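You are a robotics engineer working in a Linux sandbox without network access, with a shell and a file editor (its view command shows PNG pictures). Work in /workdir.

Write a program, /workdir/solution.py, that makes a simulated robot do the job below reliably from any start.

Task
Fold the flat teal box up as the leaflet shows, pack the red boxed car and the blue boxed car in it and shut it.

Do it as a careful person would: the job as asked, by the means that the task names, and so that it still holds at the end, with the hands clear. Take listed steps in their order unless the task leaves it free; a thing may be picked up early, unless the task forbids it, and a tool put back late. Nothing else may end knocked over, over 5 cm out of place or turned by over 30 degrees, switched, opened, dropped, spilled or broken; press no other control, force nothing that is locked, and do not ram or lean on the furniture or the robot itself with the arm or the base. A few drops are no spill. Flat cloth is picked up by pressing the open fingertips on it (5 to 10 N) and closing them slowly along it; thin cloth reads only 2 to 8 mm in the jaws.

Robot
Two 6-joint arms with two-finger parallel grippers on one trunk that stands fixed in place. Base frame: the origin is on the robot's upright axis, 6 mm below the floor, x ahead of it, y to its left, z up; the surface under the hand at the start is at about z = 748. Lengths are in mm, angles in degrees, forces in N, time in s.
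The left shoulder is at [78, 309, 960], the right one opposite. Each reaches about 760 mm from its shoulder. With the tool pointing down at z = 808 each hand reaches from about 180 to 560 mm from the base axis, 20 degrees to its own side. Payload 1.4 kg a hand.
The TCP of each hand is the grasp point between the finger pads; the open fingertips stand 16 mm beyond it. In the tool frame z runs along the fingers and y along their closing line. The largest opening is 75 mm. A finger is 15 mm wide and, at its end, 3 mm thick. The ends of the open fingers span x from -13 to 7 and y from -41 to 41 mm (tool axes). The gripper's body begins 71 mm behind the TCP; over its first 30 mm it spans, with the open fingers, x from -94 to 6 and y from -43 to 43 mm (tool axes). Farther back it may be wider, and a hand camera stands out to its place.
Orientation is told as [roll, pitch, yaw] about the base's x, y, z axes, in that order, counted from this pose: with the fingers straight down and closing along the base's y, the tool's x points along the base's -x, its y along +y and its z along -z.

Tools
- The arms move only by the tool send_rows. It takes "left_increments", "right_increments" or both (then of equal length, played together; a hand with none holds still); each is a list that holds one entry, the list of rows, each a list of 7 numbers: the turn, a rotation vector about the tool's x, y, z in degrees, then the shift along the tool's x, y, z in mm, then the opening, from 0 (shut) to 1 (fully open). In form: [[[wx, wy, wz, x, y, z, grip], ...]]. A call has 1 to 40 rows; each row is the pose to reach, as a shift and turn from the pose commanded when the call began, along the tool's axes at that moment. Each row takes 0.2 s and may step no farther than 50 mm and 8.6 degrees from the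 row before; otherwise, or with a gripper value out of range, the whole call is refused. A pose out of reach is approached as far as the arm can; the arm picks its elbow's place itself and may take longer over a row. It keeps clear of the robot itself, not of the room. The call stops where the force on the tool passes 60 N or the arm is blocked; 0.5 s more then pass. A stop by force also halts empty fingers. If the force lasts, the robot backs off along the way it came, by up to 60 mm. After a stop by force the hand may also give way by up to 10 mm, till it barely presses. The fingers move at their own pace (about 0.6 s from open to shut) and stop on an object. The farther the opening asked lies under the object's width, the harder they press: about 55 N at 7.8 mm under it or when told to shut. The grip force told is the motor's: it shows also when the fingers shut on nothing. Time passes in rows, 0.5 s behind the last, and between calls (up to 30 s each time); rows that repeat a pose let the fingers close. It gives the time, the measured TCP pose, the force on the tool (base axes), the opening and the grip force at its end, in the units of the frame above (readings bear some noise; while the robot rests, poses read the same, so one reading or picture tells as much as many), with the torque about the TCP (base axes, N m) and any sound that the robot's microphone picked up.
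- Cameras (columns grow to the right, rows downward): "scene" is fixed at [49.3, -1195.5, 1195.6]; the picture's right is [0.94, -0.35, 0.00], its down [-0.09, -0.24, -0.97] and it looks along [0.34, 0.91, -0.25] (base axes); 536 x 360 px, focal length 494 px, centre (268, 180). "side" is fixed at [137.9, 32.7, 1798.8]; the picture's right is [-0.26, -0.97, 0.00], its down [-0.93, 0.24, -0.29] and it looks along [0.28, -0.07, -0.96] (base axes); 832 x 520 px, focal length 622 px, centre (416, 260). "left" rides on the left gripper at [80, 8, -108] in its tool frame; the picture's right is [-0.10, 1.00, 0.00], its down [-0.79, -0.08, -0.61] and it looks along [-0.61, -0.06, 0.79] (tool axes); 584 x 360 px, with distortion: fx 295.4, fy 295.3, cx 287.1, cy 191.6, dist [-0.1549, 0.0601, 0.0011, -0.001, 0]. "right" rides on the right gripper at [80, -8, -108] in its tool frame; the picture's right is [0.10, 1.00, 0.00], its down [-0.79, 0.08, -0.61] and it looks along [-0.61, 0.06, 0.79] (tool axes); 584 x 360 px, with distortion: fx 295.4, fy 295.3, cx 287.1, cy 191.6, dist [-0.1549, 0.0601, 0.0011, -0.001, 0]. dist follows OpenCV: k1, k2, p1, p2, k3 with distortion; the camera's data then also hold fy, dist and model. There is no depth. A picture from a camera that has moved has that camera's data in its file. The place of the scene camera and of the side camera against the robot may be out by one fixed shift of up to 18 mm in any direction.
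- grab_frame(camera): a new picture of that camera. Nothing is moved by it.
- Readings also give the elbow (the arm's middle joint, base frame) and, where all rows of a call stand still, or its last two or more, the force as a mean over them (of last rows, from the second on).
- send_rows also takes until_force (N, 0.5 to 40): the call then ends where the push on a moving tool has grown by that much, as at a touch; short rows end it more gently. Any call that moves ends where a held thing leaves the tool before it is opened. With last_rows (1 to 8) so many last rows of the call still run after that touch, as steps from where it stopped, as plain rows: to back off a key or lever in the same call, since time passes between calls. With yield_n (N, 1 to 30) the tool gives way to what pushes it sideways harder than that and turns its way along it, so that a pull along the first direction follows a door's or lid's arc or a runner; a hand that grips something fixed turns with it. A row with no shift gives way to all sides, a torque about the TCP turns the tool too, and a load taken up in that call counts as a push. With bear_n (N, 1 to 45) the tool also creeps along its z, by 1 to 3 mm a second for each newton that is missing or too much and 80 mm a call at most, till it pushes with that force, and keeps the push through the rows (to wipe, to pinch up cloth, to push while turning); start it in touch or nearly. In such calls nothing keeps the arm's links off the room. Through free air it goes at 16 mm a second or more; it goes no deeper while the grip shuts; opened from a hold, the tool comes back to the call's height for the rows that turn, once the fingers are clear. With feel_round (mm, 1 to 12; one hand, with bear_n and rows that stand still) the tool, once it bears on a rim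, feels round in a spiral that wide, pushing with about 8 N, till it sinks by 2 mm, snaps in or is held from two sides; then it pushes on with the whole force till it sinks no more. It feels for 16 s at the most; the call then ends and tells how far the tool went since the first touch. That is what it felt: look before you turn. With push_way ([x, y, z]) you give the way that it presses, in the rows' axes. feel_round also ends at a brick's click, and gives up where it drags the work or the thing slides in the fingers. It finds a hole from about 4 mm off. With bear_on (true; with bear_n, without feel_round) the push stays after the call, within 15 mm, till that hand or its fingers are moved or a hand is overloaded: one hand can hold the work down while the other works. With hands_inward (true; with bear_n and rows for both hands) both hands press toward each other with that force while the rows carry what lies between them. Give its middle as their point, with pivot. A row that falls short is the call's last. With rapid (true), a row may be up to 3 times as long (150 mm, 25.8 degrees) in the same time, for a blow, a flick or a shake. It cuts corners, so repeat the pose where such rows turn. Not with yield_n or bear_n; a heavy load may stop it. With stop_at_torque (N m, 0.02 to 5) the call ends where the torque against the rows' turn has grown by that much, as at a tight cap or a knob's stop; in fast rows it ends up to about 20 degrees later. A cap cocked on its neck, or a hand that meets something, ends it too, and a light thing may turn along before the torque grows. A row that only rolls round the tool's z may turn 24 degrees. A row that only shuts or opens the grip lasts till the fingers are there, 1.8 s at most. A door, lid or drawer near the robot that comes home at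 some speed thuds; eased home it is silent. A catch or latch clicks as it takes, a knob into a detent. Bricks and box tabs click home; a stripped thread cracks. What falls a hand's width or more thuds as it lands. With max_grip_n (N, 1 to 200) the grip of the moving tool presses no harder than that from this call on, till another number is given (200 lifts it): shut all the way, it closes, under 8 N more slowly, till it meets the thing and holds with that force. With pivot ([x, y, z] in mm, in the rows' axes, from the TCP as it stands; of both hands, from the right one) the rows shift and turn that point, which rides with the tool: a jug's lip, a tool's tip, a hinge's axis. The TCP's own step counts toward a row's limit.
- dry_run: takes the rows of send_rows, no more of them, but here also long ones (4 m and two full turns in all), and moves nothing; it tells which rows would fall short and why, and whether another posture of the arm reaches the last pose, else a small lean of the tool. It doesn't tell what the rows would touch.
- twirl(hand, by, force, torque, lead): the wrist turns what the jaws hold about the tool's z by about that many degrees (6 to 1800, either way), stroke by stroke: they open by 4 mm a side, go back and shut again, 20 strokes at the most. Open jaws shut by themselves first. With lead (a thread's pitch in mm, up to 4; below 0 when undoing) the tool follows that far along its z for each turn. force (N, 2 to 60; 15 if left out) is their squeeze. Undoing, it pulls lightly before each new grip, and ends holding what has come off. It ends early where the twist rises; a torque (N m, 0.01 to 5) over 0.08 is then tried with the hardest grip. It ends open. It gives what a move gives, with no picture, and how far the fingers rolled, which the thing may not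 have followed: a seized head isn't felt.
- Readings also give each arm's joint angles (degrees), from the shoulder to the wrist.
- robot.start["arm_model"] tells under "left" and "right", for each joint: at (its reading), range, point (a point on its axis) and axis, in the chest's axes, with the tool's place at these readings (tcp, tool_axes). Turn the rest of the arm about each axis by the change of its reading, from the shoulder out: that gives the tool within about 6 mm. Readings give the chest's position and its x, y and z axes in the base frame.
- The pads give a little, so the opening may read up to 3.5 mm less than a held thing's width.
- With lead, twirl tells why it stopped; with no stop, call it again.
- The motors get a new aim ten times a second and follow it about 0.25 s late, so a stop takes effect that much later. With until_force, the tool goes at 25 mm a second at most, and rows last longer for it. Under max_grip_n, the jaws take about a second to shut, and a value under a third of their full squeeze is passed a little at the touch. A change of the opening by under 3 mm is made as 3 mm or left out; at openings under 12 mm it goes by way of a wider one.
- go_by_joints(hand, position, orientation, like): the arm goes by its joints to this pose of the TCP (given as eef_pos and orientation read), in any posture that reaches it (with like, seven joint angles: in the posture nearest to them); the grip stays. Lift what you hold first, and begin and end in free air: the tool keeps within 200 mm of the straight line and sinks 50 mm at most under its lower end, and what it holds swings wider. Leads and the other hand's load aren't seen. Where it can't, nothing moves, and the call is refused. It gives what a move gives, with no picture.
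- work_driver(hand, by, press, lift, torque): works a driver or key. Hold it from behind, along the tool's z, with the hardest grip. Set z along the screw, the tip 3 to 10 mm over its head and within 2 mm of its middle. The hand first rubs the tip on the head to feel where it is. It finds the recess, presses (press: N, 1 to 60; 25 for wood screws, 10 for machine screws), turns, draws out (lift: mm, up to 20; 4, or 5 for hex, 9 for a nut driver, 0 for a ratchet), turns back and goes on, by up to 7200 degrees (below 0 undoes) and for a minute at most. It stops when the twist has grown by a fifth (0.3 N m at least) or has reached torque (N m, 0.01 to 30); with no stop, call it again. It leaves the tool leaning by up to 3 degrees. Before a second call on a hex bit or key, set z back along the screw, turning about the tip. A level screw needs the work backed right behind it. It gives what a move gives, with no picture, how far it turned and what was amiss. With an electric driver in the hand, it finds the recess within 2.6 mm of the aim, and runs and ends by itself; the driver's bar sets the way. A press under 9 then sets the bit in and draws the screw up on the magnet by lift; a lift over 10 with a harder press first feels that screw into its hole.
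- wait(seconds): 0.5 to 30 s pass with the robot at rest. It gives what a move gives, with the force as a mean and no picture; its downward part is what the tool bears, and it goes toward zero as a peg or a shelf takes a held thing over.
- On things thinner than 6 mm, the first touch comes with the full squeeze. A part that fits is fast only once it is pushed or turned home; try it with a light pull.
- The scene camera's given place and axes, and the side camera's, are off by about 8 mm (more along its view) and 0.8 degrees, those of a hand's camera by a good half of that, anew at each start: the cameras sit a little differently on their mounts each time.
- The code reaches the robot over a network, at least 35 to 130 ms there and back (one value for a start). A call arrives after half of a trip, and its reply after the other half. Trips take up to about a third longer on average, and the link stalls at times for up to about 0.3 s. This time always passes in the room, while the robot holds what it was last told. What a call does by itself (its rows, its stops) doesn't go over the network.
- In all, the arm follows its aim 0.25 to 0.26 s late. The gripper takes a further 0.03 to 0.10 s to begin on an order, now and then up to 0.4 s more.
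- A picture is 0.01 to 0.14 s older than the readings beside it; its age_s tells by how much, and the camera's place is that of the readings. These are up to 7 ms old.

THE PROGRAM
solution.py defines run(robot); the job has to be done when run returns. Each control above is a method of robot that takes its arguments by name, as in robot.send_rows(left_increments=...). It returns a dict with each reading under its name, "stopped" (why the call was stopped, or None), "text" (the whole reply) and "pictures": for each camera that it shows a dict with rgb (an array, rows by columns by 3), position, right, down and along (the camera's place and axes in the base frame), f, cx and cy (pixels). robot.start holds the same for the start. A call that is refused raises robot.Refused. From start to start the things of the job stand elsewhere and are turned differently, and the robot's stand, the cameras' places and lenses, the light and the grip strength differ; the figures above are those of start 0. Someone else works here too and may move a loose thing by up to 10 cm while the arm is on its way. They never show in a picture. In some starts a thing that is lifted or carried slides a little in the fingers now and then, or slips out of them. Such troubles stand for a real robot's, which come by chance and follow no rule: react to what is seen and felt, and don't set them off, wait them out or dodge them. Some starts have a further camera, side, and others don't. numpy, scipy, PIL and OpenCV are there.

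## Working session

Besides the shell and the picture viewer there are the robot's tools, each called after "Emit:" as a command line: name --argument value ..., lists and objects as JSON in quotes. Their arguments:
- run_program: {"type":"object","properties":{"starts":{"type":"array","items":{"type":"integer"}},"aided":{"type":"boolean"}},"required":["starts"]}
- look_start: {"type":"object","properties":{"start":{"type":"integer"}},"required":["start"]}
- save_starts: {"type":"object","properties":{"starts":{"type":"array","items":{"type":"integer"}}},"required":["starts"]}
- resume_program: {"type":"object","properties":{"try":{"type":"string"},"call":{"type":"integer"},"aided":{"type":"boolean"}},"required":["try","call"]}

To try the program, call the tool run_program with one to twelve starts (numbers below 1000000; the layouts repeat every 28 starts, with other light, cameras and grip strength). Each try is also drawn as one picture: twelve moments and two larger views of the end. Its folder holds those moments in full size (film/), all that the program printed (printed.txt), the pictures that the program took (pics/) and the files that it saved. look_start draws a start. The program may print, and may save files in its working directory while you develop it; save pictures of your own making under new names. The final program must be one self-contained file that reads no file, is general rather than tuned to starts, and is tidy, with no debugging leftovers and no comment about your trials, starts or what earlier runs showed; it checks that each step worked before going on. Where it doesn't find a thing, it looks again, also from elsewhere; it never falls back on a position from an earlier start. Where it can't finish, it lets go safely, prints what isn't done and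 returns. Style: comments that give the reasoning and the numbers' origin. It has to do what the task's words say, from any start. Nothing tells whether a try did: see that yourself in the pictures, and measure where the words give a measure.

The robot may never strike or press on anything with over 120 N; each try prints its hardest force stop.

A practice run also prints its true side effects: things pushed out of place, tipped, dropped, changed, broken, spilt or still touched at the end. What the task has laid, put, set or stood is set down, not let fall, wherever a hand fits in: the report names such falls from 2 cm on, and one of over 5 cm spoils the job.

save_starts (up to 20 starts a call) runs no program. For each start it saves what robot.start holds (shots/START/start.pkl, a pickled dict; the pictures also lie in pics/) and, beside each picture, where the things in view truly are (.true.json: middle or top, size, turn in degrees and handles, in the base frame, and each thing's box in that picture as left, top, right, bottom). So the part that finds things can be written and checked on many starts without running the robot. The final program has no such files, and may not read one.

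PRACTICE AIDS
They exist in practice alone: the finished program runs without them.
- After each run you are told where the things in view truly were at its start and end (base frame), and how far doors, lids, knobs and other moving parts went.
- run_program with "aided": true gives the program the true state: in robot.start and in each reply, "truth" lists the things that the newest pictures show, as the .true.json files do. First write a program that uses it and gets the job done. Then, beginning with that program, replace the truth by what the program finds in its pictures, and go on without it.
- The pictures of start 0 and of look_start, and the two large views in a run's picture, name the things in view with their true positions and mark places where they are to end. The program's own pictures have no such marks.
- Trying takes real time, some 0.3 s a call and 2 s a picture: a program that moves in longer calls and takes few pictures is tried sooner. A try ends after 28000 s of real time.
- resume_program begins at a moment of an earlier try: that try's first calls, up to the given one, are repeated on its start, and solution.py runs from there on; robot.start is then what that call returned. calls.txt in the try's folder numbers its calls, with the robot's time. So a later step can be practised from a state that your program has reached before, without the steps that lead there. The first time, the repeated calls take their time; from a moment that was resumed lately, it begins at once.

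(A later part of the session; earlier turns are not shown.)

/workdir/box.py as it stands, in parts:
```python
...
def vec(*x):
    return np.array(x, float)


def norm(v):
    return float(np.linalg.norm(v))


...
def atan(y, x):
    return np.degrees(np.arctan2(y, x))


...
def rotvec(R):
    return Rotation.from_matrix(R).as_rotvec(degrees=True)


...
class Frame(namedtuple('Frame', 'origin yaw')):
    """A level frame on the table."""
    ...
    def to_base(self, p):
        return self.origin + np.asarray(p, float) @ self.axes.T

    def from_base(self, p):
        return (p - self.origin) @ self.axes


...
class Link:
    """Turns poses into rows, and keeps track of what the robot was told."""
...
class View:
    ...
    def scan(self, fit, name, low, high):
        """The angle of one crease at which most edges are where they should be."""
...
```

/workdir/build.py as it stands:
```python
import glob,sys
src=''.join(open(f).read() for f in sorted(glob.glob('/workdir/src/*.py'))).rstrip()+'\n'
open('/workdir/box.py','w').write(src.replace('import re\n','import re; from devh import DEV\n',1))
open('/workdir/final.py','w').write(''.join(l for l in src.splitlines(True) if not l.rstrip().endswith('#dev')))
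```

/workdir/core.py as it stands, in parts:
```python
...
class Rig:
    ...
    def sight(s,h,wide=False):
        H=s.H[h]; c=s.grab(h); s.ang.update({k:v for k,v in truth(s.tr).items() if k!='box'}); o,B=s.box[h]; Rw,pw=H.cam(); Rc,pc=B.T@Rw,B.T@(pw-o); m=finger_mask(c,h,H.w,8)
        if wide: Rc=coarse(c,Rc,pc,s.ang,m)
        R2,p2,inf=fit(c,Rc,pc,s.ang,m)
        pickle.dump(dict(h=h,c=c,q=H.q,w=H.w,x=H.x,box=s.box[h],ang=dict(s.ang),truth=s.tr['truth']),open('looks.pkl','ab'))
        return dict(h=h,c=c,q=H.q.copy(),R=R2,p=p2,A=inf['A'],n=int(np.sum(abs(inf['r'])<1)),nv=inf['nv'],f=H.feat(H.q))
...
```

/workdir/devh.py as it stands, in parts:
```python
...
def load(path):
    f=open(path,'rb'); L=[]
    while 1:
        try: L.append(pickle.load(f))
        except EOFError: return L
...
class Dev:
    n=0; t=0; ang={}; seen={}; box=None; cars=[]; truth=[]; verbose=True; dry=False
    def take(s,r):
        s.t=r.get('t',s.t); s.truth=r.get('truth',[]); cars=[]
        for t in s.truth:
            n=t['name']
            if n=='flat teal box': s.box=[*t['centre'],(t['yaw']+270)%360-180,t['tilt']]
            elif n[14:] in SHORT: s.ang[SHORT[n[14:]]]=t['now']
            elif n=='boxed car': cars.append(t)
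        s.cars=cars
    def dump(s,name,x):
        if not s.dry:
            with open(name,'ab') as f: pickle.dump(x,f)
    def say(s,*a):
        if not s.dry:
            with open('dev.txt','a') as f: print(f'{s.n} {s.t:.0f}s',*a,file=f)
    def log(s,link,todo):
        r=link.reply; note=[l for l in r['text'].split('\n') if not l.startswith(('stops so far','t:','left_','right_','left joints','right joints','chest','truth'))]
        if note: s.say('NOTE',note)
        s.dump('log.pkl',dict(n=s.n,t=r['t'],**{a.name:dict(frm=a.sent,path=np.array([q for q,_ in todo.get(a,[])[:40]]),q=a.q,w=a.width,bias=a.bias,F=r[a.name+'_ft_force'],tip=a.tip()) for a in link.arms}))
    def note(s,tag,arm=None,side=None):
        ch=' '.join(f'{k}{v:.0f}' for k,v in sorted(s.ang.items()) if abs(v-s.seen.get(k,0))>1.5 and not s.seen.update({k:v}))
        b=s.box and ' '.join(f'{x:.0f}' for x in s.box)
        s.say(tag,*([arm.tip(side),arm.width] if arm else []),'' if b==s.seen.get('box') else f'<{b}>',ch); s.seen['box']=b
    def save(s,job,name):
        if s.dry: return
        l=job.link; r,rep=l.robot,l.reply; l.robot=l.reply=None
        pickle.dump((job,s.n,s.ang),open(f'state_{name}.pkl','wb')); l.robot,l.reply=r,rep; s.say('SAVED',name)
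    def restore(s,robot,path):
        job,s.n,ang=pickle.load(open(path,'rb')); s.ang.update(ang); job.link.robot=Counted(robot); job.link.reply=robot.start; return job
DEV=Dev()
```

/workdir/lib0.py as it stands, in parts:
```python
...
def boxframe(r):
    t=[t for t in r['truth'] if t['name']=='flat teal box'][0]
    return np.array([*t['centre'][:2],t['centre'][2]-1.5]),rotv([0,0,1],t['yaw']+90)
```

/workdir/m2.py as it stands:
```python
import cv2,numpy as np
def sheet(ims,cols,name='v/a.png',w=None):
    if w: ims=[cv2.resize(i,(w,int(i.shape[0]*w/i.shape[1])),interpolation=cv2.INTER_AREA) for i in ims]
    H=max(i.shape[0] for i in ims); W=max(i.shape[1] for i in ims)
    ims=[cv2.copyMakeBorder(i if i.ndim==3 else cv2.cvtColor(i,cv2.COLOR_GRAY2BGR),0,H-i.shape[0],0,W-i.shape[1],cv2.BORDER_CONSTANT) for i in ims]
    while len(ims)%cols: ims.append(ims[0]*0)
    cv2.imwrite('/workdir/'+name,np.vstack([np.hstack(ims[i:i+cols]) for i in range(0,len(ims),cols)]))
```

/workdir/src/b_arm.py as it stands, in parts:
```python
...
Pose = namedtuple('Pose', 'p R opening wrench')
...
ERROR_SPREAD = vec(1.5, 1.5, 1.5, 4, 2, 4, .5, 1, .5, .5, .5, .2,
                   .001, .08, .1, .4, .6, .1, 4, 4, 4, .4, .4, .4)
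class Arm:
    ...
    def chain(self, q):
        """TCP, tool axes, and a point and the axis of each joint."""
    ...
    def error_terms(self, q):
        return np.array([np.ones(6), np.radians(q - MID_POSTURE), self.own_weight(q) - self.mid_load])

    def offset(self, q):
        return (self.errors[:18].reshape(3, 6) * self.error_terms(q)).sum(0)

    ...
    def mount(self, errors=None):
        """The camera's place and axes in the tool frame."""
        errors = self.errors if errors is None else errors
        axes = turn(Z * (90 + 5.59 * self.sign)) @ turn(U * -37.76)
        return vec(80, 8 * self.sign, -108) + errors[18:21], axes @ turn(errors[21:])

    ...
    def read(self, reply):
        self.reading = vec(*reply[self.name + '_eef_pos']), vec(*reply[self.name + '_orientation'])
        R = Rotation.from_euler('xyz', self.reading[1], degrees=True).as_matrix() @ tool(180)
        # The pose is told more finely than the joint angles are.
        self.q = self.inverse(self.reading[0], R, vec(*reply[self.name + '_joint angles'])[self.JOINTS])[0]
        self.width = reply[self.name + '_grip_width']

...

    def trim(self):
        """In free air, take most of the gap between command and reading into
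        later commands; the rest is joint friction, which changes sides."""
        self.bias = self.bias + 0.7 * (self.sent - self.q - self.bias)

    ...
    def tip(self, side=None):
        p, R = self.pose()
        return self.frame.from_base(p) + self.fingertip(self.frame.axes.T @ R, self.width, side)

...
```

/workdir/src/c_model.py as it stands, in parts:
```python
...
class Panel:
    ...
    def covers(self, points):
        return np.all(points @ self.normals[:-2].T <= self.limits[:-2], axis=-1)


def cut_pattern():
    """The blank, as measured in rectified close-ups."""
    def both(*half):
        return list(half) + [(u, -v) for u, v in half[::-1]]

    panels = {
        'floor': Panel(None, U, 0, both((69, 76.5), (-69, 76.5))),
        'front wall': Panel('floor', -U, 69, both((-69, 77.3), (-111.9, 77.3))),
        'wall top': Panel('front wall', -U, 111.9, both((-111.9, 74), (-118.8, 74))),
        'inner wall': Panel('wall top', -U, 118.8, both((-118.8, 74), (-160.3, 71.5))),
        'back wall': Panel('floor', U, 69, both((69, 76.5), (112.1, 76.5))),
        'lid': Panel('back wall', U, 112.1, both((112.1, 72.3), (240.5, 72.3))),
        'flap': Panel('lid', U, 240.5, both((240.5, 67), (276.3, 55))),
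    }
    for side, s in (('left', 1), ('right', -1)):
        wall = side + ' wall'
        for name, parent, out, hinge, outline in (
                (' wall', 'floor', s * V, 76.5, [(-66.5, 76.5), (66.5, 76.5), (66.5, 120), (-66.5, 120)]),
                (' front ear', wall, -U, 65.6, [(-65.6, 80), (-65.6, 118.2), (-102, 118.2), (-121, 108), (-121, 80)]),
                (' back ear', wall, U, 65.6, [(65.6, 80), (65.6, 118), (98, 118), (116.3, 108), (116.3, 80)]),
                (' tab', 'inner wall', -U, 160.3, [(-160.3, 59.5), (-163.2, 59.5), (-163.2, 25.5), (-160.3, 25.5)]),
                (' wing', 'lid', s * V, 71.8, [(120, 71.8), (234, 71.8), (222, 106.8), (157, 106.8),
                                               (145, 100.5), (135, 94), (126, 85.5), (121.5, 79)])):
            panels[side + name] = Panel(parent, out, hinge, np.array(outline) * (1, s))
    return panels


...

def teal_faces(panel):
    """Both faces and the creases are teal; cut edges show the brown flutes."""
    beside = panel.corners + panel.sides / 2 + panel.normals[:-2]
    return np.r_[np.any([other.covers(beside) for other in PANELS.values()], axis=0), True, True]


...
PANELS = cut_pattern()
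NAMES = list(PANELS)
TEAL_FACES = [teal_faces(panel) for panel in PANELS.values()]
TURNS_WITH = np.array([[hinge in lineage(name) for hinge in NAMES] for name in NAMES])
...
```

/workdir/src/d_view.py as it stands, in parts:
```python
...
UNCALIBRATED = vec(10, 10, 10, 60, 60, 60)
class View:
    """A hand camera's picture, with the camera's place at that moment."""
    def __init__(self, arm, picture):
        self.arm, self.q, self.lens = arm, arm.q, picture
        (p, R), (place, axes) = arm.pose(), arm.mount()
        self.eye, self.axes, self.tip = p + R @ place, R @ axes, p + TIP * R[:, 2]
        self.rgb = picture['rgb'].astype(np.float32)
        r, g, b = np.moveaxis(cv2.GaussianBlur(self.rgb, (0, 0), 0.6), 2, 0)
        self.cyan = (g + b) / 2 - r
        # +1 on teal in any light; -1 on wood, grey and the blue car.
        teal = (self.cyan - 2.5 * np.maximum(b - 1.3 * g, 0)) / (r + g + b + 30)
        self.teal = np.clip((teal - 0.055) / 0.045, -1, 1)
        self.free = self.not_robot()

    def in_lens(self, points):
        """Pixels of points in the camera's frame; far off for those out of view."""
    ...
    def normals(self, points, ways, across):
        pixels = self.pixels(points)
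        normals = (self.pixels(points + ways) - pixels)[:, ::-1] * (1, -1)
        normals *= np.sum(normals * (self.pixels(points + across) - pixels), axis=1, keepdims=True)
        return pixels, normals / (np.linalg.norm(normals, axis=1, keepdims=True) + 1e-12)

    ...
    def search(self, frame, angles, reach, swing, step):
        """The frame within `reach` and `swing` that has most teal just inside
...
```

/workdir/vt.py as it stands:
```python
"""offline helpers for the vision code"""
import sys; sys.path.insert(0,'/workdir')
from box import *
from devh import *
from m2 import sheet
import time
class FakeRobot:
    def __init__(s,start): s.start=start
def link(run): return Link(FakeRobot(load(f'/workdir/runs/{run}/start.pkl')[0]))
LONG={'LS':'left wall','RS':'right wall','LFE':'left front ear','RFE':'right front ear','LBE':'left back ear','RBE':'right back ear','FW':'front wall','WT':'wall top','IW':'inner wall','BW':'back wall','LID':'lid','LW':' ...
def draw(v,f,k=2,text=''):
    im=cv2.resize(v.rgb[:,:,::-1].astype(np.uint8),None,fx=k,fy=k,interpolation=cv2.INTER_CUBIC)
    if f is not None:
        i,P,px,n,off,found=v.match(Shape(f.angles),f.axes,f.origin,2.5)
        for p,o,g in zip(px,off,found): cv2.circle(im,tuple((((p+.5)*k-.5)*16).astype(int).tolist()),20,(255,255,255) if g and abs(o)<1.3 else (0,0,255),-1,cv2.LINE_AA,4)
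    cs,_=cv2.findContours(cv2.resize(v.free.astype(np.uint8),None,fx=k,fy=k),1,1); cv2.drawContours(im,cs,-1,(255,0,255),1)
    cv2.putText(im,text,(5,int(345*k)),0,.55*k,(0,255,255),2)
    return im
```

```bash
cd /workdir && python - <<'E'
import re
p='src/c_model.py'; s=open(p).read()
s=s.replace("""                (' wing', 'lid',""","""                (' slot', 'floor', U, 0, [(-64.6, 24), (-59.6, 24), (-59.6, 60.3), (-64.6, 60.3)]),
                (' wing', 'lid',""")
s=s.replace("""np.array(outline) * (1, s))
    return panels""","""np.array(outline) * (1, s))
        panels[side + ' slot'].limits[-2] += 0.05       # a slot is drawn as a patch on the floor
    return panels""")
s=s.replace('''def teal_faces(panel):
    """Both faces and the creases are teal; cut edges show the brown flutes."""
    beside = panel.corners + panel.sides / 2 + panel.normals[:-2]
    return np.r_[np.any([other.covers(beside) for other in PANELS.values()], axis=0), True, True]
''','''def teal_faces(name):
    """Both faces and the creases are teal; cut edges show the brown flutes."""
    panel = PANELS[name]
    beside = panel.corners + panel.sides / 2 + panel.normals[:-2]
    creases = np.any([other.covers(beside) for other in PANELS.values()], axis=0)
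    return np.r_[creases, True, True] & ('slot' not in name)
''').replace("[teal_faces(panel) for panel in PANELS.values()]","[teal_faces(name) for name in NAMES]")
open(p,'w').write(s)
p='src/d_view.py'; s=open(p).read()
s=s.replace("""        self.teal = np.clip((teal - 0.055) / 0.045, -1, 1)
""","""        # Slits and far cut edges are too thin to lose the colour: they count by their dip.
        around = cv2.morphologyEx(self.cyan, cv2.MORPH_CLOSE, np.ones((7, 7)))
        dip = (around - self.cyan) / (abs(around) + 12)
        self.teal = np.maximum(np.minimum((teal - 0.055) / 0.045, 1) - 4 * np.maximum(dip - 0.15, 0), -1)
""")
open(p,'w').write(s)
E
cat > src/e_calib.py <<'E'

# -------------------------------------------------------------- calibration

def finger_outline(s):
    """Corners of the end of a fully open finger; the first is its very tip."""
    return np.array([(x, s * (38.2 + y), z)
                     for z, front, back, thick in ((16, 4, -3, 2.2), (0, 4.5, -20, 5), (-12, 5, -32, 8.5))
                     for x in (front, back) for y in (0, thick)])


def find_fingertips(views):
    """Pairs of a fingertip and its pixel.  Over many views the fingers stay
    dark and grey, while what lies behind them averages bright and coloured."""
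    view = views[0]
    image = np.mean([abs(v.cyan) + 0.3 * np.minimum(v.rgb.max(2), 130) for v in views], axis=0)
    place, axes = view.arm.mount(0 * ERROR_SPREAD)
    tips, reach = [], 32
    for s in (-1, 1):
        pixels = view.in_lens((finger_outline(s) - place) @ axes)
        left, top = pixels[0].astype(int) - (22, 10)
        finger = np.ones((34 * 8, 44 * 8), np.float32)
        cv2.fillConvexPoly(finger, cv2.convexHull(((pixels - (left, top) + 0.5) * 8).astype(np.int32)), 0)
        scores = cv2.matchTemplate(image[top - reach:top + 34 + reach, left - reach:left + 44 + reach],
                                   cv2.resize(finger, (44, 34), interpolation=cv2.INTER_AREA), cv2.TM_CCOEFF_NORMED)
        _, score, _, at = cv2.minMaxLoc(cv2.resize(scores, None, fx=8, fy=8, interpolation=cv2.INTER_CUBIC))
        DEV.tips.append(score)  #dev
        if score > 0.8:
            tips.append((finger_outline(s)[0], pixels[0] + (np.array(at) + 0.5) / 8 - 0.5 - reach))
    return tips


def calibrate(arms, surveys):
    """Set the arms' errors so that all (view, fit) pairs of a survey see the
    blank in one level frame.  Returns the last survey's frame and how many
    standard deviations each of its views is off."""
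    sights = []
    for k, survey in enumerate(surveys):
        for view, fit in survey:
            # Play in the joints adds 0.15 degrees and 0.6 mm to a fit's own doubt.
            doubt = fit.covariance[:6, :6] + np.diag(vec(.15, .15, .15, .6, .6, .6) ** 2)
            sights.append((k, view, fit, view.arm.error_terms(view.q), np.linalg.inv(np.linalg.cholesky(doubt))))
    views = {arm: [sight[1] for sight in sights if sight[1].arm is arm] for arm in arms}
    tips = {arm: find_fingertips(views[arm]) for arm in arms}
    guesses = [survey[-1][1].frame for survey in surveys]

    def unpack(x):
        errors, height, shifts = np.split(x, [2 * len(ERROR_SPREAD), 2 * len(ERROR_SPREAD) + 1])
        return (dict(zip(arms, errors.reshape(2, -1) * ERROR_SPREAD)),
                [Frame(np.r_[guess.origin[:2] + shift[:2], guesses[0].origin[2] + height], guess.yaw + shift[2])
                 for guess, shift in zip(guesses, shifts.reshape(-1, 3))])

    def misfits(x):
        errors, frames = unpack(x)
        mounts = {arm: arm.mount(errors[arm]) for arm in arms}
        result = []
        for k, view, fit, terms, whiten in sights:
            p, R = view.arm.chain(view.q + (errors[view.arm][:18].reshape(3, 6) * terms).sum(0))[:2]
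            place, axes = mounts[view.arm]
            change = R @ axes @ view.axes.T
            result.append(whiten @ np.r_[rotvec(change @ fit.axes @ frames[k].axes.T),
                                         p + R @ place + change @ (view.tip - view.eye)
                                         - frames[k].to_base((view.tip - fit.origin) @ fit.axes)])
        for arm, (place, axes) in mounts.items():
            result += [(views[arm][0].in_lens((tip - place) @ axes) - pixel) / 0.3 for tip, pixel in tips[arm]]
        return result + [x[:2 * len(ERROR_SPREAD)]]

    x = np.r_[np.concatenate([arm.errors / ERROR_SPREAD for arm in arms]), np.zeros(1 + 3 * len(surveys))]
    for _ in range(3):
        now = np.concatenate(misfits(x))
        J = np.array([np.concatenate(misfits(x + 0.01 * e)) - now for e in np.eye(len(x))]).T / 0.01
        x -= np.linalg.lstsq(J, now, rcond=None)[0]
    errors, frames = unpack(x)
    for arm in arms:
        arm.recalibrate(errors[arm])
    return frames[-1], [norm(m) for m, sight in zip(misfits(x), sights) if sight[0] == len(surveys) - 1]

E
python - <<'E'
p='/workdir/src/b_arm.py'; s=open(p).read()
s=s.replace('''    def trim(self):''','''    def recalibrate(self, errors):
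        self.errors = errors
        q = self.sent - self.bias
        self.aim = Pose(*self.chain(q + self.offset(q))[:2], self.aim.opening, np.zeros(6))

    def trim(self):''')
open(p,'w').write(s)
p='/workdir/devh.py'; s=open(p).read()
s=s.replace("n=0; t=0;","n=0; t=0; tips=[];"); open(p,'w').write(s)
E
cat > t4.py <<'E'
from vt import *
import pickle
ims=[]
for s in (27,14,11,12,13,3):
    l=link(f'053_start{s}'); L=load(f'runs/053_start{s}/looks.pkl'); A={a.name:a for a in l.arms}
    def view(d):
        for e in L:
            if e['k']==0: A[e['h']].q=e['q']
        a=A[d['h']]; a.q=d['q']; return View(a,d['c'])
    S=[]; b=L[0]['box']
    for d in L:
        if d['k']>3: continue
        v=view(d); c=v.search(Frame(vec(*b[:2],740),b[3]),{},80,6,10); S.append((v,v.fit(c[1],{},UNCALIBRATED,reaches=(24,16,12,8,5,2.5,2.5))))
    t=time.time(); DEV.tips=[]; F,m=calibrate(l.arms,[S]); print(s,f'{time.time()-t:.1f}s',F.origin-b[:3],round(F.yaw-b[3],1),np.array(m),np.round(DEV.tips,2).tolist(),min(f.share for _,f in S))
    for d in L:
        if d['k'] not in(4,5): continue
        v=view(d); f=v.fit(F,{},UNCALIBRATED); S.append((v,f)); print('   ',d['h'],d['k'],f.found,round(f.share,2),f.frame.from_base(v.tip)-F.from_base(v.tip),rotvec(f.axes@F.axes.T).round(2).tolist())
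    F,m=calibrate(l.arms,[S]); print('  ',F.origin-b[:3],round(F.yaw-b[3],1),np.array(m))
    pickle.dump((F,[a.errors for a in l.arms]),open(f'runs/053_start{s}/cal.pkl','wb'))
    for a in l.arms:
        print('  ',a.errors/ERROR_SPREAD)
        vs=[v for v,_ in S if v.arm is a]; image=np.mean([abs(v.cyan) + 0.3 * np.minimum(v.rgb.max(2), 130) for v in vs], axis=0); pl,ax=a.mount()
        for sg in(-1,1):
            px=vs[0].in_lens((finger_outline(sg)-pl)@ax); x0,y0=(px[0]-[18,8]).astype(int); im=cv2.cvtColor(cv2.resize((image[y0:y0+28,x0:x0+36]*2).clip(0,255).astype(np.uint8),None,fx=6,fy=6,interpolation=cv2.INTER_CUBIC),cv2.COLOR_GRAY2BGR)
            cv2.polylines(im,[cv2.convexHull(((px-[x0,y0]+.5)*6).astype(np.int32))],True,(0,0,255)); ims.append(im)
sheet(ims,8)
E
python build.py && python t4.py
```

```text
27 0.3s [ 6.5 -6.9 -2.4] -1.9 [1.6 1.  1.6 1.1 2.1 1.1 1.5 0.9] [0.96, 0.95, 0.95, 0.97] 0.9460916442048517
    left 4 261 0.95 [-0.5  0.8 -0.5] [0.02, 0.15, -0.1]
    left 5 292 0.99 [-0.4  0.3  0.3] [-0.23, 0.35, 0.33]
    right 4 314 0.91 [-0.5 -0.5 -1.6] [0.18, 0.06, -0.04]
    right 5 279 0.95 [-0.6  0.4 -1.5] [0.19, 0.15, -0.28]
   [ 6.4 -6.5 -3. ] -1.8 [2.1 1.2 1.6 1.  2.5 1.4 1.8 0.6 1.1 2.2 1.1 2. ]
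   [ 0.9  0.1  0.1 -0.9  0.2  0.1 -0.2  0.7  0.3 -0.2 -0.2  0.6 -0.   0.5 -0.1  0.2  0.3  0.   2.1 -0.3 -1.5 -0.3  0.3  0.5]
   [-1.6  0.3  0.5 -0.  -1.1 -0.1 -0.3  1.   0.3 -0.3 -0.2  0.3  0.   0.4 -0.2 -0.   0.2  0.   0.7  0.2  0.5  0.4 -0.1  0. ]
14 0.2s [-8.3  0.3  1. ] -0.2 [1.8 0.8 1.5 1.1 1.4 0.9 1.3 1.1] [0.93, 0.96, 0.94, 0.94] 0.9373040752351097
    left 4 297 0.96 [0.6 0.4 2. ] [0.04, 0.21, 0.12]
    left 5 232 0.97 [-0.5  1.2  1. ] [0.06, 0.41, 0.3]
    right 4 260 0.98 [ 0.6  0.4 -0.5] [-0.03, -0.22, -0.05]
    right 5 254 0.9 [-0.7 -0.2  0.2] [0.17, 0.05, 0.08]
   [-8.8 -0.2  0.5] -0.2 [2.2 1.1 1.5 1.3 1.3 0.8 1.4 1.2 0.9 1.6 0.8 0.9]
   [ 0.5  0.3 -0.3  0.6  0.7 -0.7  0.3  0.4  0.7 -0.2 -0.9  0.7  0.   0.6 -0.   0.2  0.6 -0.  -0.1  0.8  0.9  0.5  0.6 -1.7]
   [-0.  -0.1  0.3  0.5  0.1 -0.3 -0.4  0.4  0.3  0.2 -0.1  0.2  0.   0.3  0.1  0.1  0.2  0.   1.8 -0.6 -1.8  0.1 -0.8  1.5]
11 0.2s [-0.7 -0.5 -1.7] -0.1 [1.1 1.2 0.9 0.7 1.3 1.3 1.3 0.7] [0.96, 0.96, 0.94, 0.97] 0.9457831325301205
    left 4 298 0.93 [-0.6 -0.8  0.3] [0.02, -0.07, 0.25]
    left 5 267 0.99 [-0.6 -1.4 -0.6] [-0.14, -0.02, 0.19]
    right 4 253 0.94 [ 0.7 -0.6 -0.4] [0.02, 0.07, 0.24]
    right 5 295 1.0 [ 0.4  0.4 -0.3] [0.21, 0.16, -0.3]
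   [-1.  -0.5 -1.1] 0.1 [1.4 1.5 0.6 1.  1.7 1.4 1.1 0.8 1.5 1.2 1.5 2. ]
   [ 0.   0.3 -0.2  0.2  0.3  0.5 -0.2  0.2  0.2  0.2  0.1  0.4  0.   0.2  0.1  0.1 -0.  -0.  -0.8  0.5  0.7 -0.6 -0.  -1.3]
   [ 0.2  0.3 -0.2  0.1  0.5 -0.4 -0.   0.5  0.3 -0.3  0.4  0.7  0.   0.5  0.1  0.4 -0.1  0.   0.8  0.3 -0.7 -0.4 -0.8  0.5]
12 0.2s [-3.9 -2.1  1.6] -0.4 [1.4 1.  1.3 1.  1.  1.  0.6 0.6] [0.95, 0.98, 0.96, 0.96] 0.9405099150141643
    left 4 254 1.0 [-0.5  0.  -0.8] [-0.09, 0.26, -0.01]
    left 5 268 0.9 [ 0.2 -0.3  0.1] [-0.13, 0.48, 0.21]
    right 4 279 0.95 [-0.5 -0.8 -0.3] [0.06, 0.17, -0.07]
    right 5 228 0.92 [-1.  -0.7 -0.7] [0.22, -0.01, -0.2]
   [-3.7 -2.1  0.9] -0.4 [1.8 1.1 1.3 0.8 1.2 1.4 0.5 0.5 1.2 1.8 0.6 1.3]
   [ 0.8  0.   0.  -0.1  0.6 -0.2 -0.6  0.8  0.8  0.  -0.3  0.5 -0.   0.5 -0.1  0.1  0.2 -0.  -1.8 -0.2  1.2  0.4  1.2 -0.2]
   [-0.5 -0.1  0.4  0.3 -0.2 -0.2 -0.9  0.5  0.3 -0.1 -0.2  0.1 -0.   0.2 -0.1  0.1  0.2  0.  -2.   1.4  2.5 -0.9  0.3  0.1]
13 0.2s [-10.7  -4.    0.1] -0.2 [1.  1.  1.1 1.  1.5 1.2 1.1 0.9] [0.95, 0.96, 0.98, 0.96] 0.9228571428571428
    left 4 306 0.89 [-0.2  0.2 -1.1] [-0.31, 0.0, 0.05]
    left 5 267 0.92 [-1.5  0.1 -1.5] [-0.32, 0.18, 0.09]
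    right 4 249 0.95 [ 0.2  0.4 -1.4] [0.19, 0.05, -0.0]
    right 5 285 0.99 [-0.   0.3 -1.5] [0.31, 0.21, -0.37]
   [-11.3  -3.8   2.8] -0.2 [1.5 1.4 0.8 0.8 2.2 1.5 0.8 0.6 0.9 1.9 1.  2.4]
   [ 0.4  0.1 -0.1  0.5 -0.1  0.2 -0.3  0.9  0.6 -0.1 -0.   0.4 -0.   0.3 -0.4 -0.2  0.2  0.   1.4 -1.  -0.7 -1.1  0.3 -0.4]
   [-0.3  0.2 -0.1  0.9 -0.1 -0.7 -0.7  0.9  0.9 -0.1 -0.3  0.7  0.   0.3 -0.3  0.3  0.3  0.  -1.2 -0.   1.6 -0.  -0.9  0.2]
3 0.2s [-7.8  1.2 -1.1] -0.0 [0.8 0.9 0.5 0.7 2.  1.7 1.1 1.1] [0.96, 0.98, 0.99, 0.96] 0.934640522875817
    left 4 304 0.92 [ 0.7 -0.7  0.2] [-0.09, 0.09, -0.03]
    left 5 267 0.94 [ 0.1 -1.5 -0.6] [-0.23, 0.24, 0.11]
    right 4 257 1.0 [-0.  -0.6 -1. ] [0.11, 0.36, 0.08]
    right 5 284 1.0 [ 0.1  0.1 -0.8] [0.2, 0.34, -0.33]
   [-7.9  1.   0.1] -0.0 [1.3 0.7 0.8 0.7 2.7 1.8 1.1 0.5 0.6 1.6 1.7 2.4]
   [ 0.1  0.1  0.1  0.5  0.4 -0.2 -0.8  0.4  0.3  0.1 -0.1  0.1  0.   0.3  0.1  0.3  0.1  0.   0.  -0.8  0.2 -0.5  0.8  0.3]
   [ 0.1  0.4 -0.1  0.5 -0.1 -0.6 -1.   0.8  0.5 -0.1 -0.   0.3  0.   0.5 -0.1  0.4  0.1  0.  -0.5  0.8 -0.7 -0.9 -0.4 -1.4]
```

View /workdir/v/a.png

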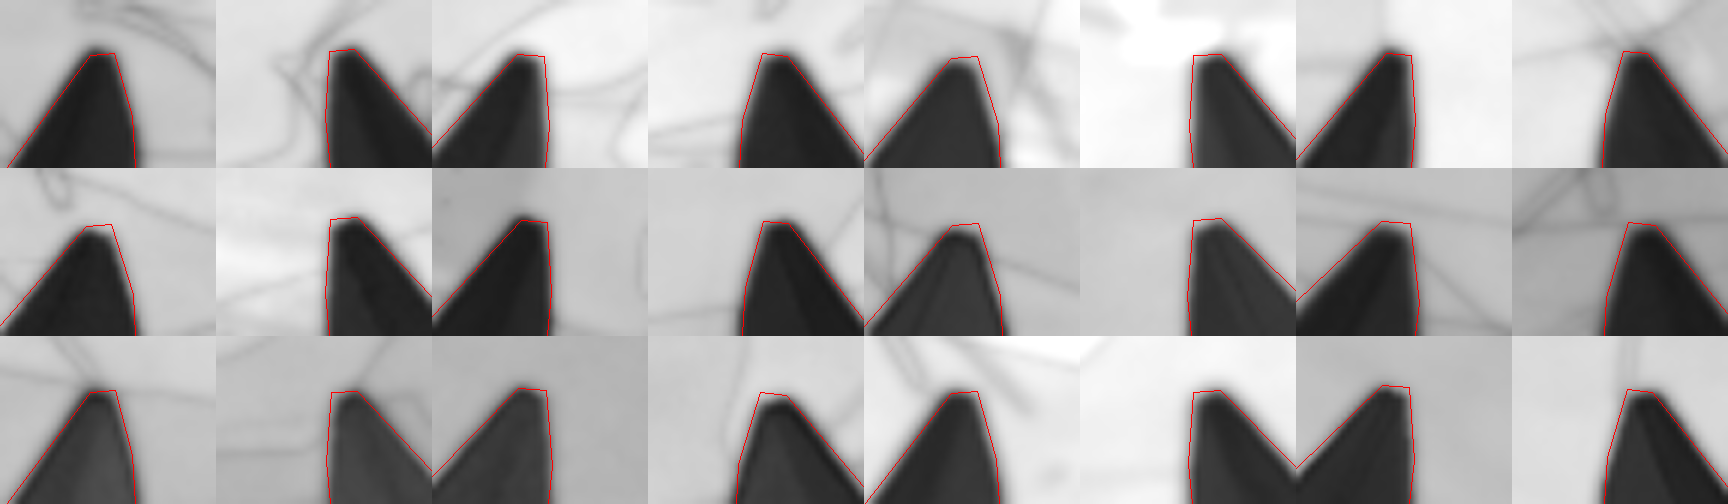

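```bash
cd /workdir && cat > t5.py <<'E'
from vt import *
import pickle, core, lib0
l=Link(FakeRobot(pickle.load(open('shots/6/start.pkl','rb')))); A={a.name:a for a in l.arms}; q0={a.name:a.q for a in l.arms}
ims=[]; rng=np.random.default_rng(0)
for r in ('047','048','051','052'):
    for i,d in enumerate(load(f'runs/{r}_start6/looks.pkl')):
        if r=='047' and i>1: continue
        for a in l.arms: a.q=q0[a.name]
        a=A[d['h']]; a.q=d['q']; a.width=d['w']; a.errors=d['x'].copy(); a.errors[:6]+=d['x'][12:18]*(a.mid_load-core.GM*np.sign(a.mid_load))
        o,B=lib0.boxframe(d); F=Frame(np.r_[o[:2],735.5]+[16.5,-4,-4.5],atan(B[1,0],B[0,0])); T={LONG[k]:x for k,x in d['ang'].items()}
        v=View(a,d['c']); t=time.time()
        ang={k:x+rng.normal()*3*(abs(x)>5)*(k not in('wall top','inner wall','front wall')) for k,x in T.items()}; play={k:3 if abs(T.get(k,0))>5 else .7 for k in LONG.values()}
        G=Frame(F.origin+vec(*rng.normal(size=2)*10,0),F.yaw+rng.normal()*3)
        sc,G=v.search(G,ang,32,8,4); f=v.fit(G,ang,play=play)
        sk={k:(v.scan(f,k,-40 if 'ear' in k else 0,130),round(T.get(k,0))) for k in (('right wing','left wing','flap') if r=='048' else ())+('left back ear','right back ear') if f.seen[k][1]>8}
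        print(r,i,d['h'],f'{time.time()-t:.2f}s',f.found,round(f.share,2),f.frame.from_base(v.tip)-F.from_base(v.tip),round(f.frame.yaw-F.yaw,1),np.sqrt(np.diag(f.covariance))[2:6],' '.join(f'{s}{f.angles[k]-T.get(k,0):+.0f}' for s,k in LONG.items() if f.seen[k][0]>8),'|',' '.join(f'{a:.0f}/{b}' for a,b in sk.values()))
        ims.append(draw(v,f,text=f'{r} {i}'))
sheet([ims[k] for k in(0,1,7,10,11,12,14,16,20)],3,w=640)
E
python t5.py
```

```text
047 0 right 0.18s 197 0.98 [ 3.2 -0.4 -2. ] -0.6 [0.2 0.4 0.7 0.8] LS-0 RS-0 LBE-0 RBE+0 BW+0 LW-0 RW+0 | -36/-35 0/0
047 1 right 0.09s 41 1.0 [-0.7 -2.4 -0.1] -0.2 [0.5 1.  1.5 1.2] LS-0 RBE+0 | 104/103
048 0 right 0.32s 122 0.89 [ 3.2  1.1 -2.1] -0.6 [0.2 0.5 0.5 0.8] RS+0 RBE+2 BW+1 LW+0 RW+0 FL+0 | 4/1 0/0 4/0 108/103
048 1 right 0.32s 125 0.92 [ 2.6  1.  -2.3] -0.8 [0.2 0.5 0.6 0.8] RS+1 RBE+5 BW+1 LW-0 RW+2 FL+0 | 28/27 0/0 8/0 108/103
048 2 right 0.24s 117 0.89 [ 2.9  1.5 -2.1] -0.9 [0.2 0.6 0.8 0.8] RS+0 BW+1 LW+0 RW-0 | 88/88 0/0 104/103
048 3 right 0.32s 113 0.86 [-2.2  0.6 -2.3] -0.7 [0.2 0.4 0.6 0.8] LS+0 LBE+4 BW+1 LW+0 RW-2 FL+0 | 88/88 0/0 0/0 108/102
048 4 right 0.31s 115 0.89 [-1.2 -0.  -2.7] -0.5 [0.2 0.5 0.6 0.8] LBE+4 BW+1 LW-0 RW-1 FL-0 | 88/88 36/36 0/0 108/102
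048 5 right 0.24s 142 0.9 [-1.3  2.5 -2.2] -1.0 [0.2 0.3 0.4 0.9] BW+1 LW-1 RW-2 FL-0 | 84/88 100/99 0/0
048 6 right 0.33s 148 0.95 [-0.1  3.1 -2.1] -1.1 [0.2 0.5 0.3 0.9] LS-0 BW+1 LW-2 RW+0 FL+0 | 88/88 96/99 0/0 104/102
048 7 right 0.33s 147 0.99 [-0.7  4.1 -2.3] -1.2 [0.2 0.5 0.6 0.8] LS-0 LBE+2 BW+1 LW-1 RW+1 FL+1 | 88/88 100/99 36/35 104/102
048 8 right 0.36s 152 0.9 [ 0.6  3.1 -2.2] -0.9 [0.2 0.7 0.7 0.8] LS-1 LBE-1 BW+0 LW-4 RW+0 FL-1 | 88/88 96/99 60/62 100/102
048 9 left 0.16s 70 0.84 [ 0.3 -2.6 -0.6] -1.9 [0.4 1.4 1.  1. ] LS+0 LBE-1 FW-1 | 100/102 104/103
048 10 right 0.31s 144 0.84 [ 1.5  0.3 -2.1] -0.4 [0.4 1.2 1.1 0.9] LS-1 RS-1 BW+0 LW-1 RW-4 FL-0 | 84/88 96/99 60/62
048 11 left 0.27s 134 0.79 [ 0.8  0.5 -0.6] -0.5 [0.2 0.7 0.5 0.9] RS-0 LBE+2 RBE-1 FW-2 | 100/88 88/88 100/102
048 12 right 0.21s 44 0.21 [-34.8 -29.    0. ] 5.4 [0.9 4.9 2.3 1.2] RS-3 BW+3 | 8/88 116/62
051 0 left 0.17s 96 0.76 [ 1.4  1.7 -0.4] -0.5 [0.3 1.5 1.1 1.1] LS-3 LBE+0 RBE-5 FW-1 | 104/102 100/103
051 1 right 0.05s 25 0.19 [-17.7   6.2   0. ] -0.6 [1.1 3.6 1.9 1.2] BW+7 | 
051 2 right 0.15s 352 0.96 [ 3.  -3.7 -0.5] 0.1 [0.2 0.7 1.5 1. ] LS-2 RS-1 RBE-2 WT+0 BW-2 LID-7 LW-4 RW-2 FL-1 | 100/103
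051 3 left 0.20s 171 0.9 [ 1.5 -0.1 -0.9] -0.4 [0.2 0.7 0.5 0.8] RS-1 LBE-0 RBE+0 FW-2 LW-2 | 104/102 100/103
051 4 right 0.14s 316 0.91 [ 2.2 -0.2 -1.2] -0.2 [0.2 0.6 1.5 1. ] LS-1 RS+0 WT-0 BW+0 LID-0 LW-3 RW+0 FL-1 | 104/103
052 0 left 0.21s 181 0.94 [ 1.3  0.6 -0.7] -0.3 [0.2 0.7 0.5 0.8] RS-0 LBE-0 RBE-1 FW-2 LW-0 | 104/102 100/103
052 1 right 0.16s 321 0.92 [ 2.2 -0.1 -0.8] 0.0 [0.2 0.6 1.5 1. ] LS-1 RS+0 RBE-2 WT-0 BW-0 LID+0 LW-6 RW+1 FL-1 | 104/103
```

View /workdir/v/a.png

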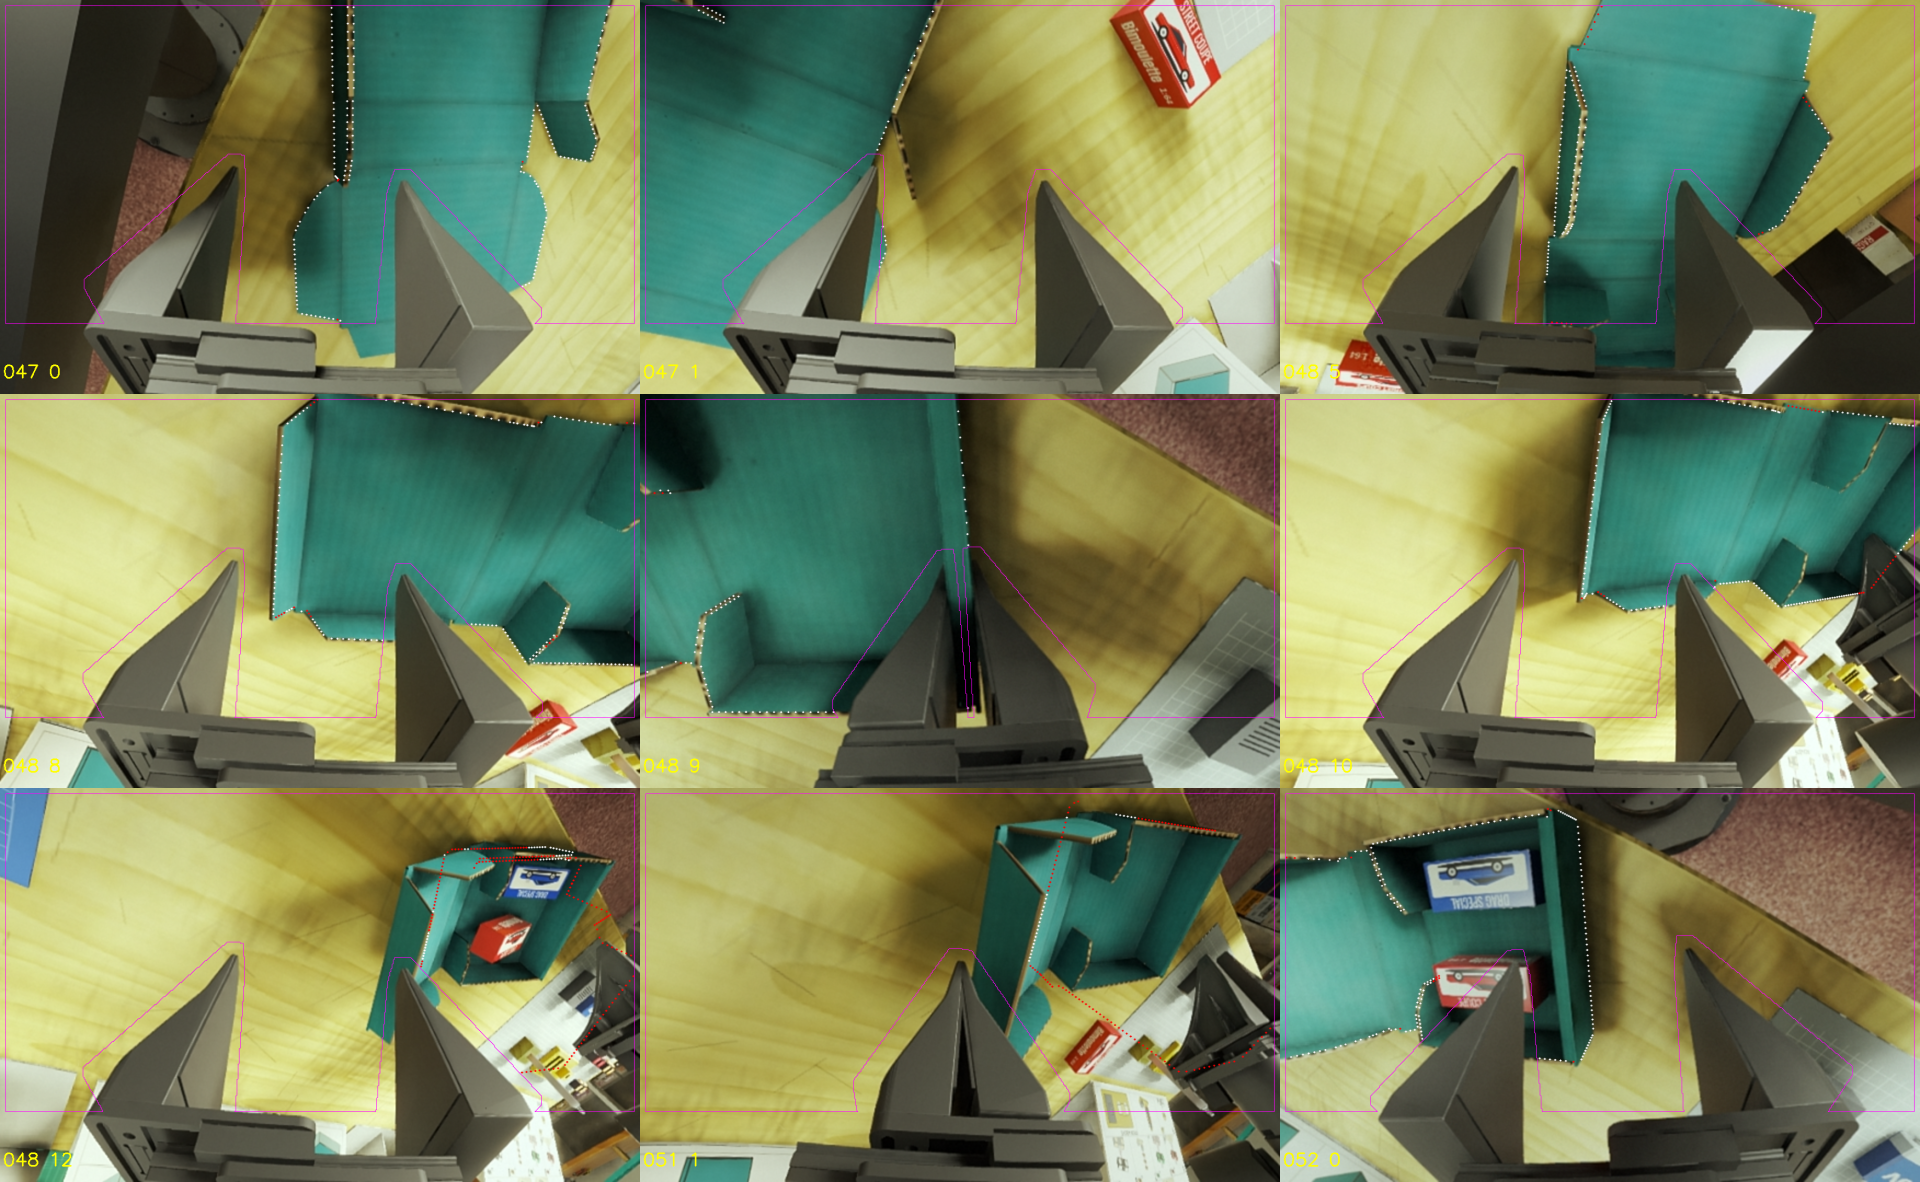

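```bash
cd /workdir && cat > t6.py <<'E'
from vt import *
import pickle,json,glob
ims=[]
for s in (27,14,11,12,13,3):
    l=link(f'053_start{s}'); L=load(f'runs/053_start{s}/looks.pkl'); A={a.name:a for a in l.arms}; F,E=pickle.load(open(f'runs/053_start{s}/cal.pkl','rb'))
    for a,e in zip(l.arms,E): a.errors=e
    st=l.reply['truth']; cars=sorted([t for t in st if t['name']=='boxed car'],key=lambda t:-t['centre'][1]); b=L[0]['box']; TF=Frame(vec(b[0],b[1],b[2]-1.5),b[3])
    for d in L:
        if d['k'] not in(6,7): continue
        a=A[d['h']]; a.q=d['q']; v=View(a,d['c']); c=cars[0 if a.sign>0 else -1]
        x,y=v.pixels(F.to_base(TF.from_base(vec(*c['centre'])))).astype(int); x=np.clip(x,70,514);y=np.clip(y,60,300)
        ims.append(cv2.resize(d['c']['rgb'][y-60:y+60,x-70:x+70,::-1],None,fx=2,fy=2,interpolation=cv2.INTER_CUBIC))
sheet(ims,6)
for s in range(28):
    T={}
    for f in glob.glob(f'shots/{s}/pics/*.true.json'):
        j=json.load(open(f)); j=j if isinstance(j,list) else j.get('things',j)
        for t in j:
            if t['name'] in('boxed car','flat teal box'): T[(t['name'],-t['centre'][1])]=t
    print(s,' | '.join(f"{t['centre'][0]:.0f},{t['centre'][1]:.0f} y{t['yaw']+(90 if 'teal' in t['name'] else 0):.0f} "+('' if 'teal' in t['name'] else 'x'.join(f'{x:.0f}' for x in t['size'])+f" t{t['tilt']}") for k,t in sorted(T.items())))
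E
python t6.py
```

```text
0 387,179 y-87 85x35x27 t0 | 489,-230 y-131 85x35x27 t0 | 366,-64 y28 
1 324,232 y-9 83x35x26 t0 | 481,-252 y-96 83x35x26 t1 | 365,24 y-16 
2 374,375 y-167 86x36x30 t0 | 282,-123 y-169 86x36x30 t0 | 280,84 y16 
3 386,266 y-136 83x35x30 t0 | 335,-150 y76 83x35x30 t0 | 362,52 y17 
4 287,291 y-170 91x38x28 t0 | 424,-173 y-78 91x38x28 t0 | 339,36 y29 
5 456,181 y-36 93x39x26 t0 | 394,-236 y-73 93x39x26 t0 | 419,-65 y-15 
6 379,178 y-63 79x33x29 t0 | 303,-311 y-69 79x33x29 t1 | 438,-33 y7 
7 394,193 y61 91x38x28 t0 | 303,-206 y164 91x38x28 t0 | 393,-36 y-36 
8 377,239 y134 80x34x30 t0 | 518,-223 y-34 80x34x30 t0 | 438,54 y16 
9 446,237 y171 81x34x27 t0 | 377,-180 y25 81x34x27 t0 | 420,21 y15 
10 372,260 y45 89x37x30 t0 | 398,-154 y-94 89x37x30 t0 | 437,51 y21 
11 522,270 y51 91x38x28 t0 | 559,-209 y80 91x38x28 t1 | 431,50 y13 
12 435,141 y158 83x35x27 t0 | 397,-258 y-84 83x35x27 t0 | 339,-14 y-33 
13 397,241 y119 82x34x29 t0 | 343,-238 y57 82x34x29 t0 | 307,-11 y25 
14 502,323 y-118 90x38x28 t1 | 311,-27 y141 90x38x28 t0 | 494,-13 y-76 
15 302,301 y-27 87x37x28 t0 | 479,-92 y3 87x37x28 t0 | 441,126 y8 
16 474,129 y-169 93x39x26 t0 | 332,-304 y126 93x39x26 t0 | 316,-48 y-14 
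17 398,164 y133 82x34x27 t0 | 265,-247 y58 82x34x27 t0 | 339,-50 y6 
18 300,221 y164 86x36x28 t0 | 359,-219 y114 86x36x28 t1 | 418,56 y0 
19 415,380 y46 93x39x30 t0 | 313,-111 y173 93x39x30 t0 | 308,77 y4 
20 461,234 y92 89x37x30 t0 | 426,-188 y161 89x37x30 t0 | 401,-14 y-8 
21 333,281 y-123 82x34x28 t0 | 581,-139 y-36 82x34x28 t0 | 359,41 y33 
22 271,186 y-84 81x34x26 t0 | 258,-304 y173 81x34x26 t0 | 336,-84 y3 
23 359,291 y-158 93x39x27 t0 | 378,-188 y-164 93x39x27 t0 | 390,33 y30 
24 331,243 y18 92x38x27 t2 | 345,-285 y-118 92x38x27 t0 | 347,-73 y-17 
25 300,368 y-48 87x36x26 t0 | 362,-146 y77 87x36x26 t0 | 298,83 y-12 
26 457,216 y-52 91x38x30 t1 | 463,-257 y-145 91x38x30 t0 | 357,-22 y28 
27 465,217 y-138 82x34x30 t0 | 365,-216 y68 82x34x30 t0 | 352,36 y-19 
```

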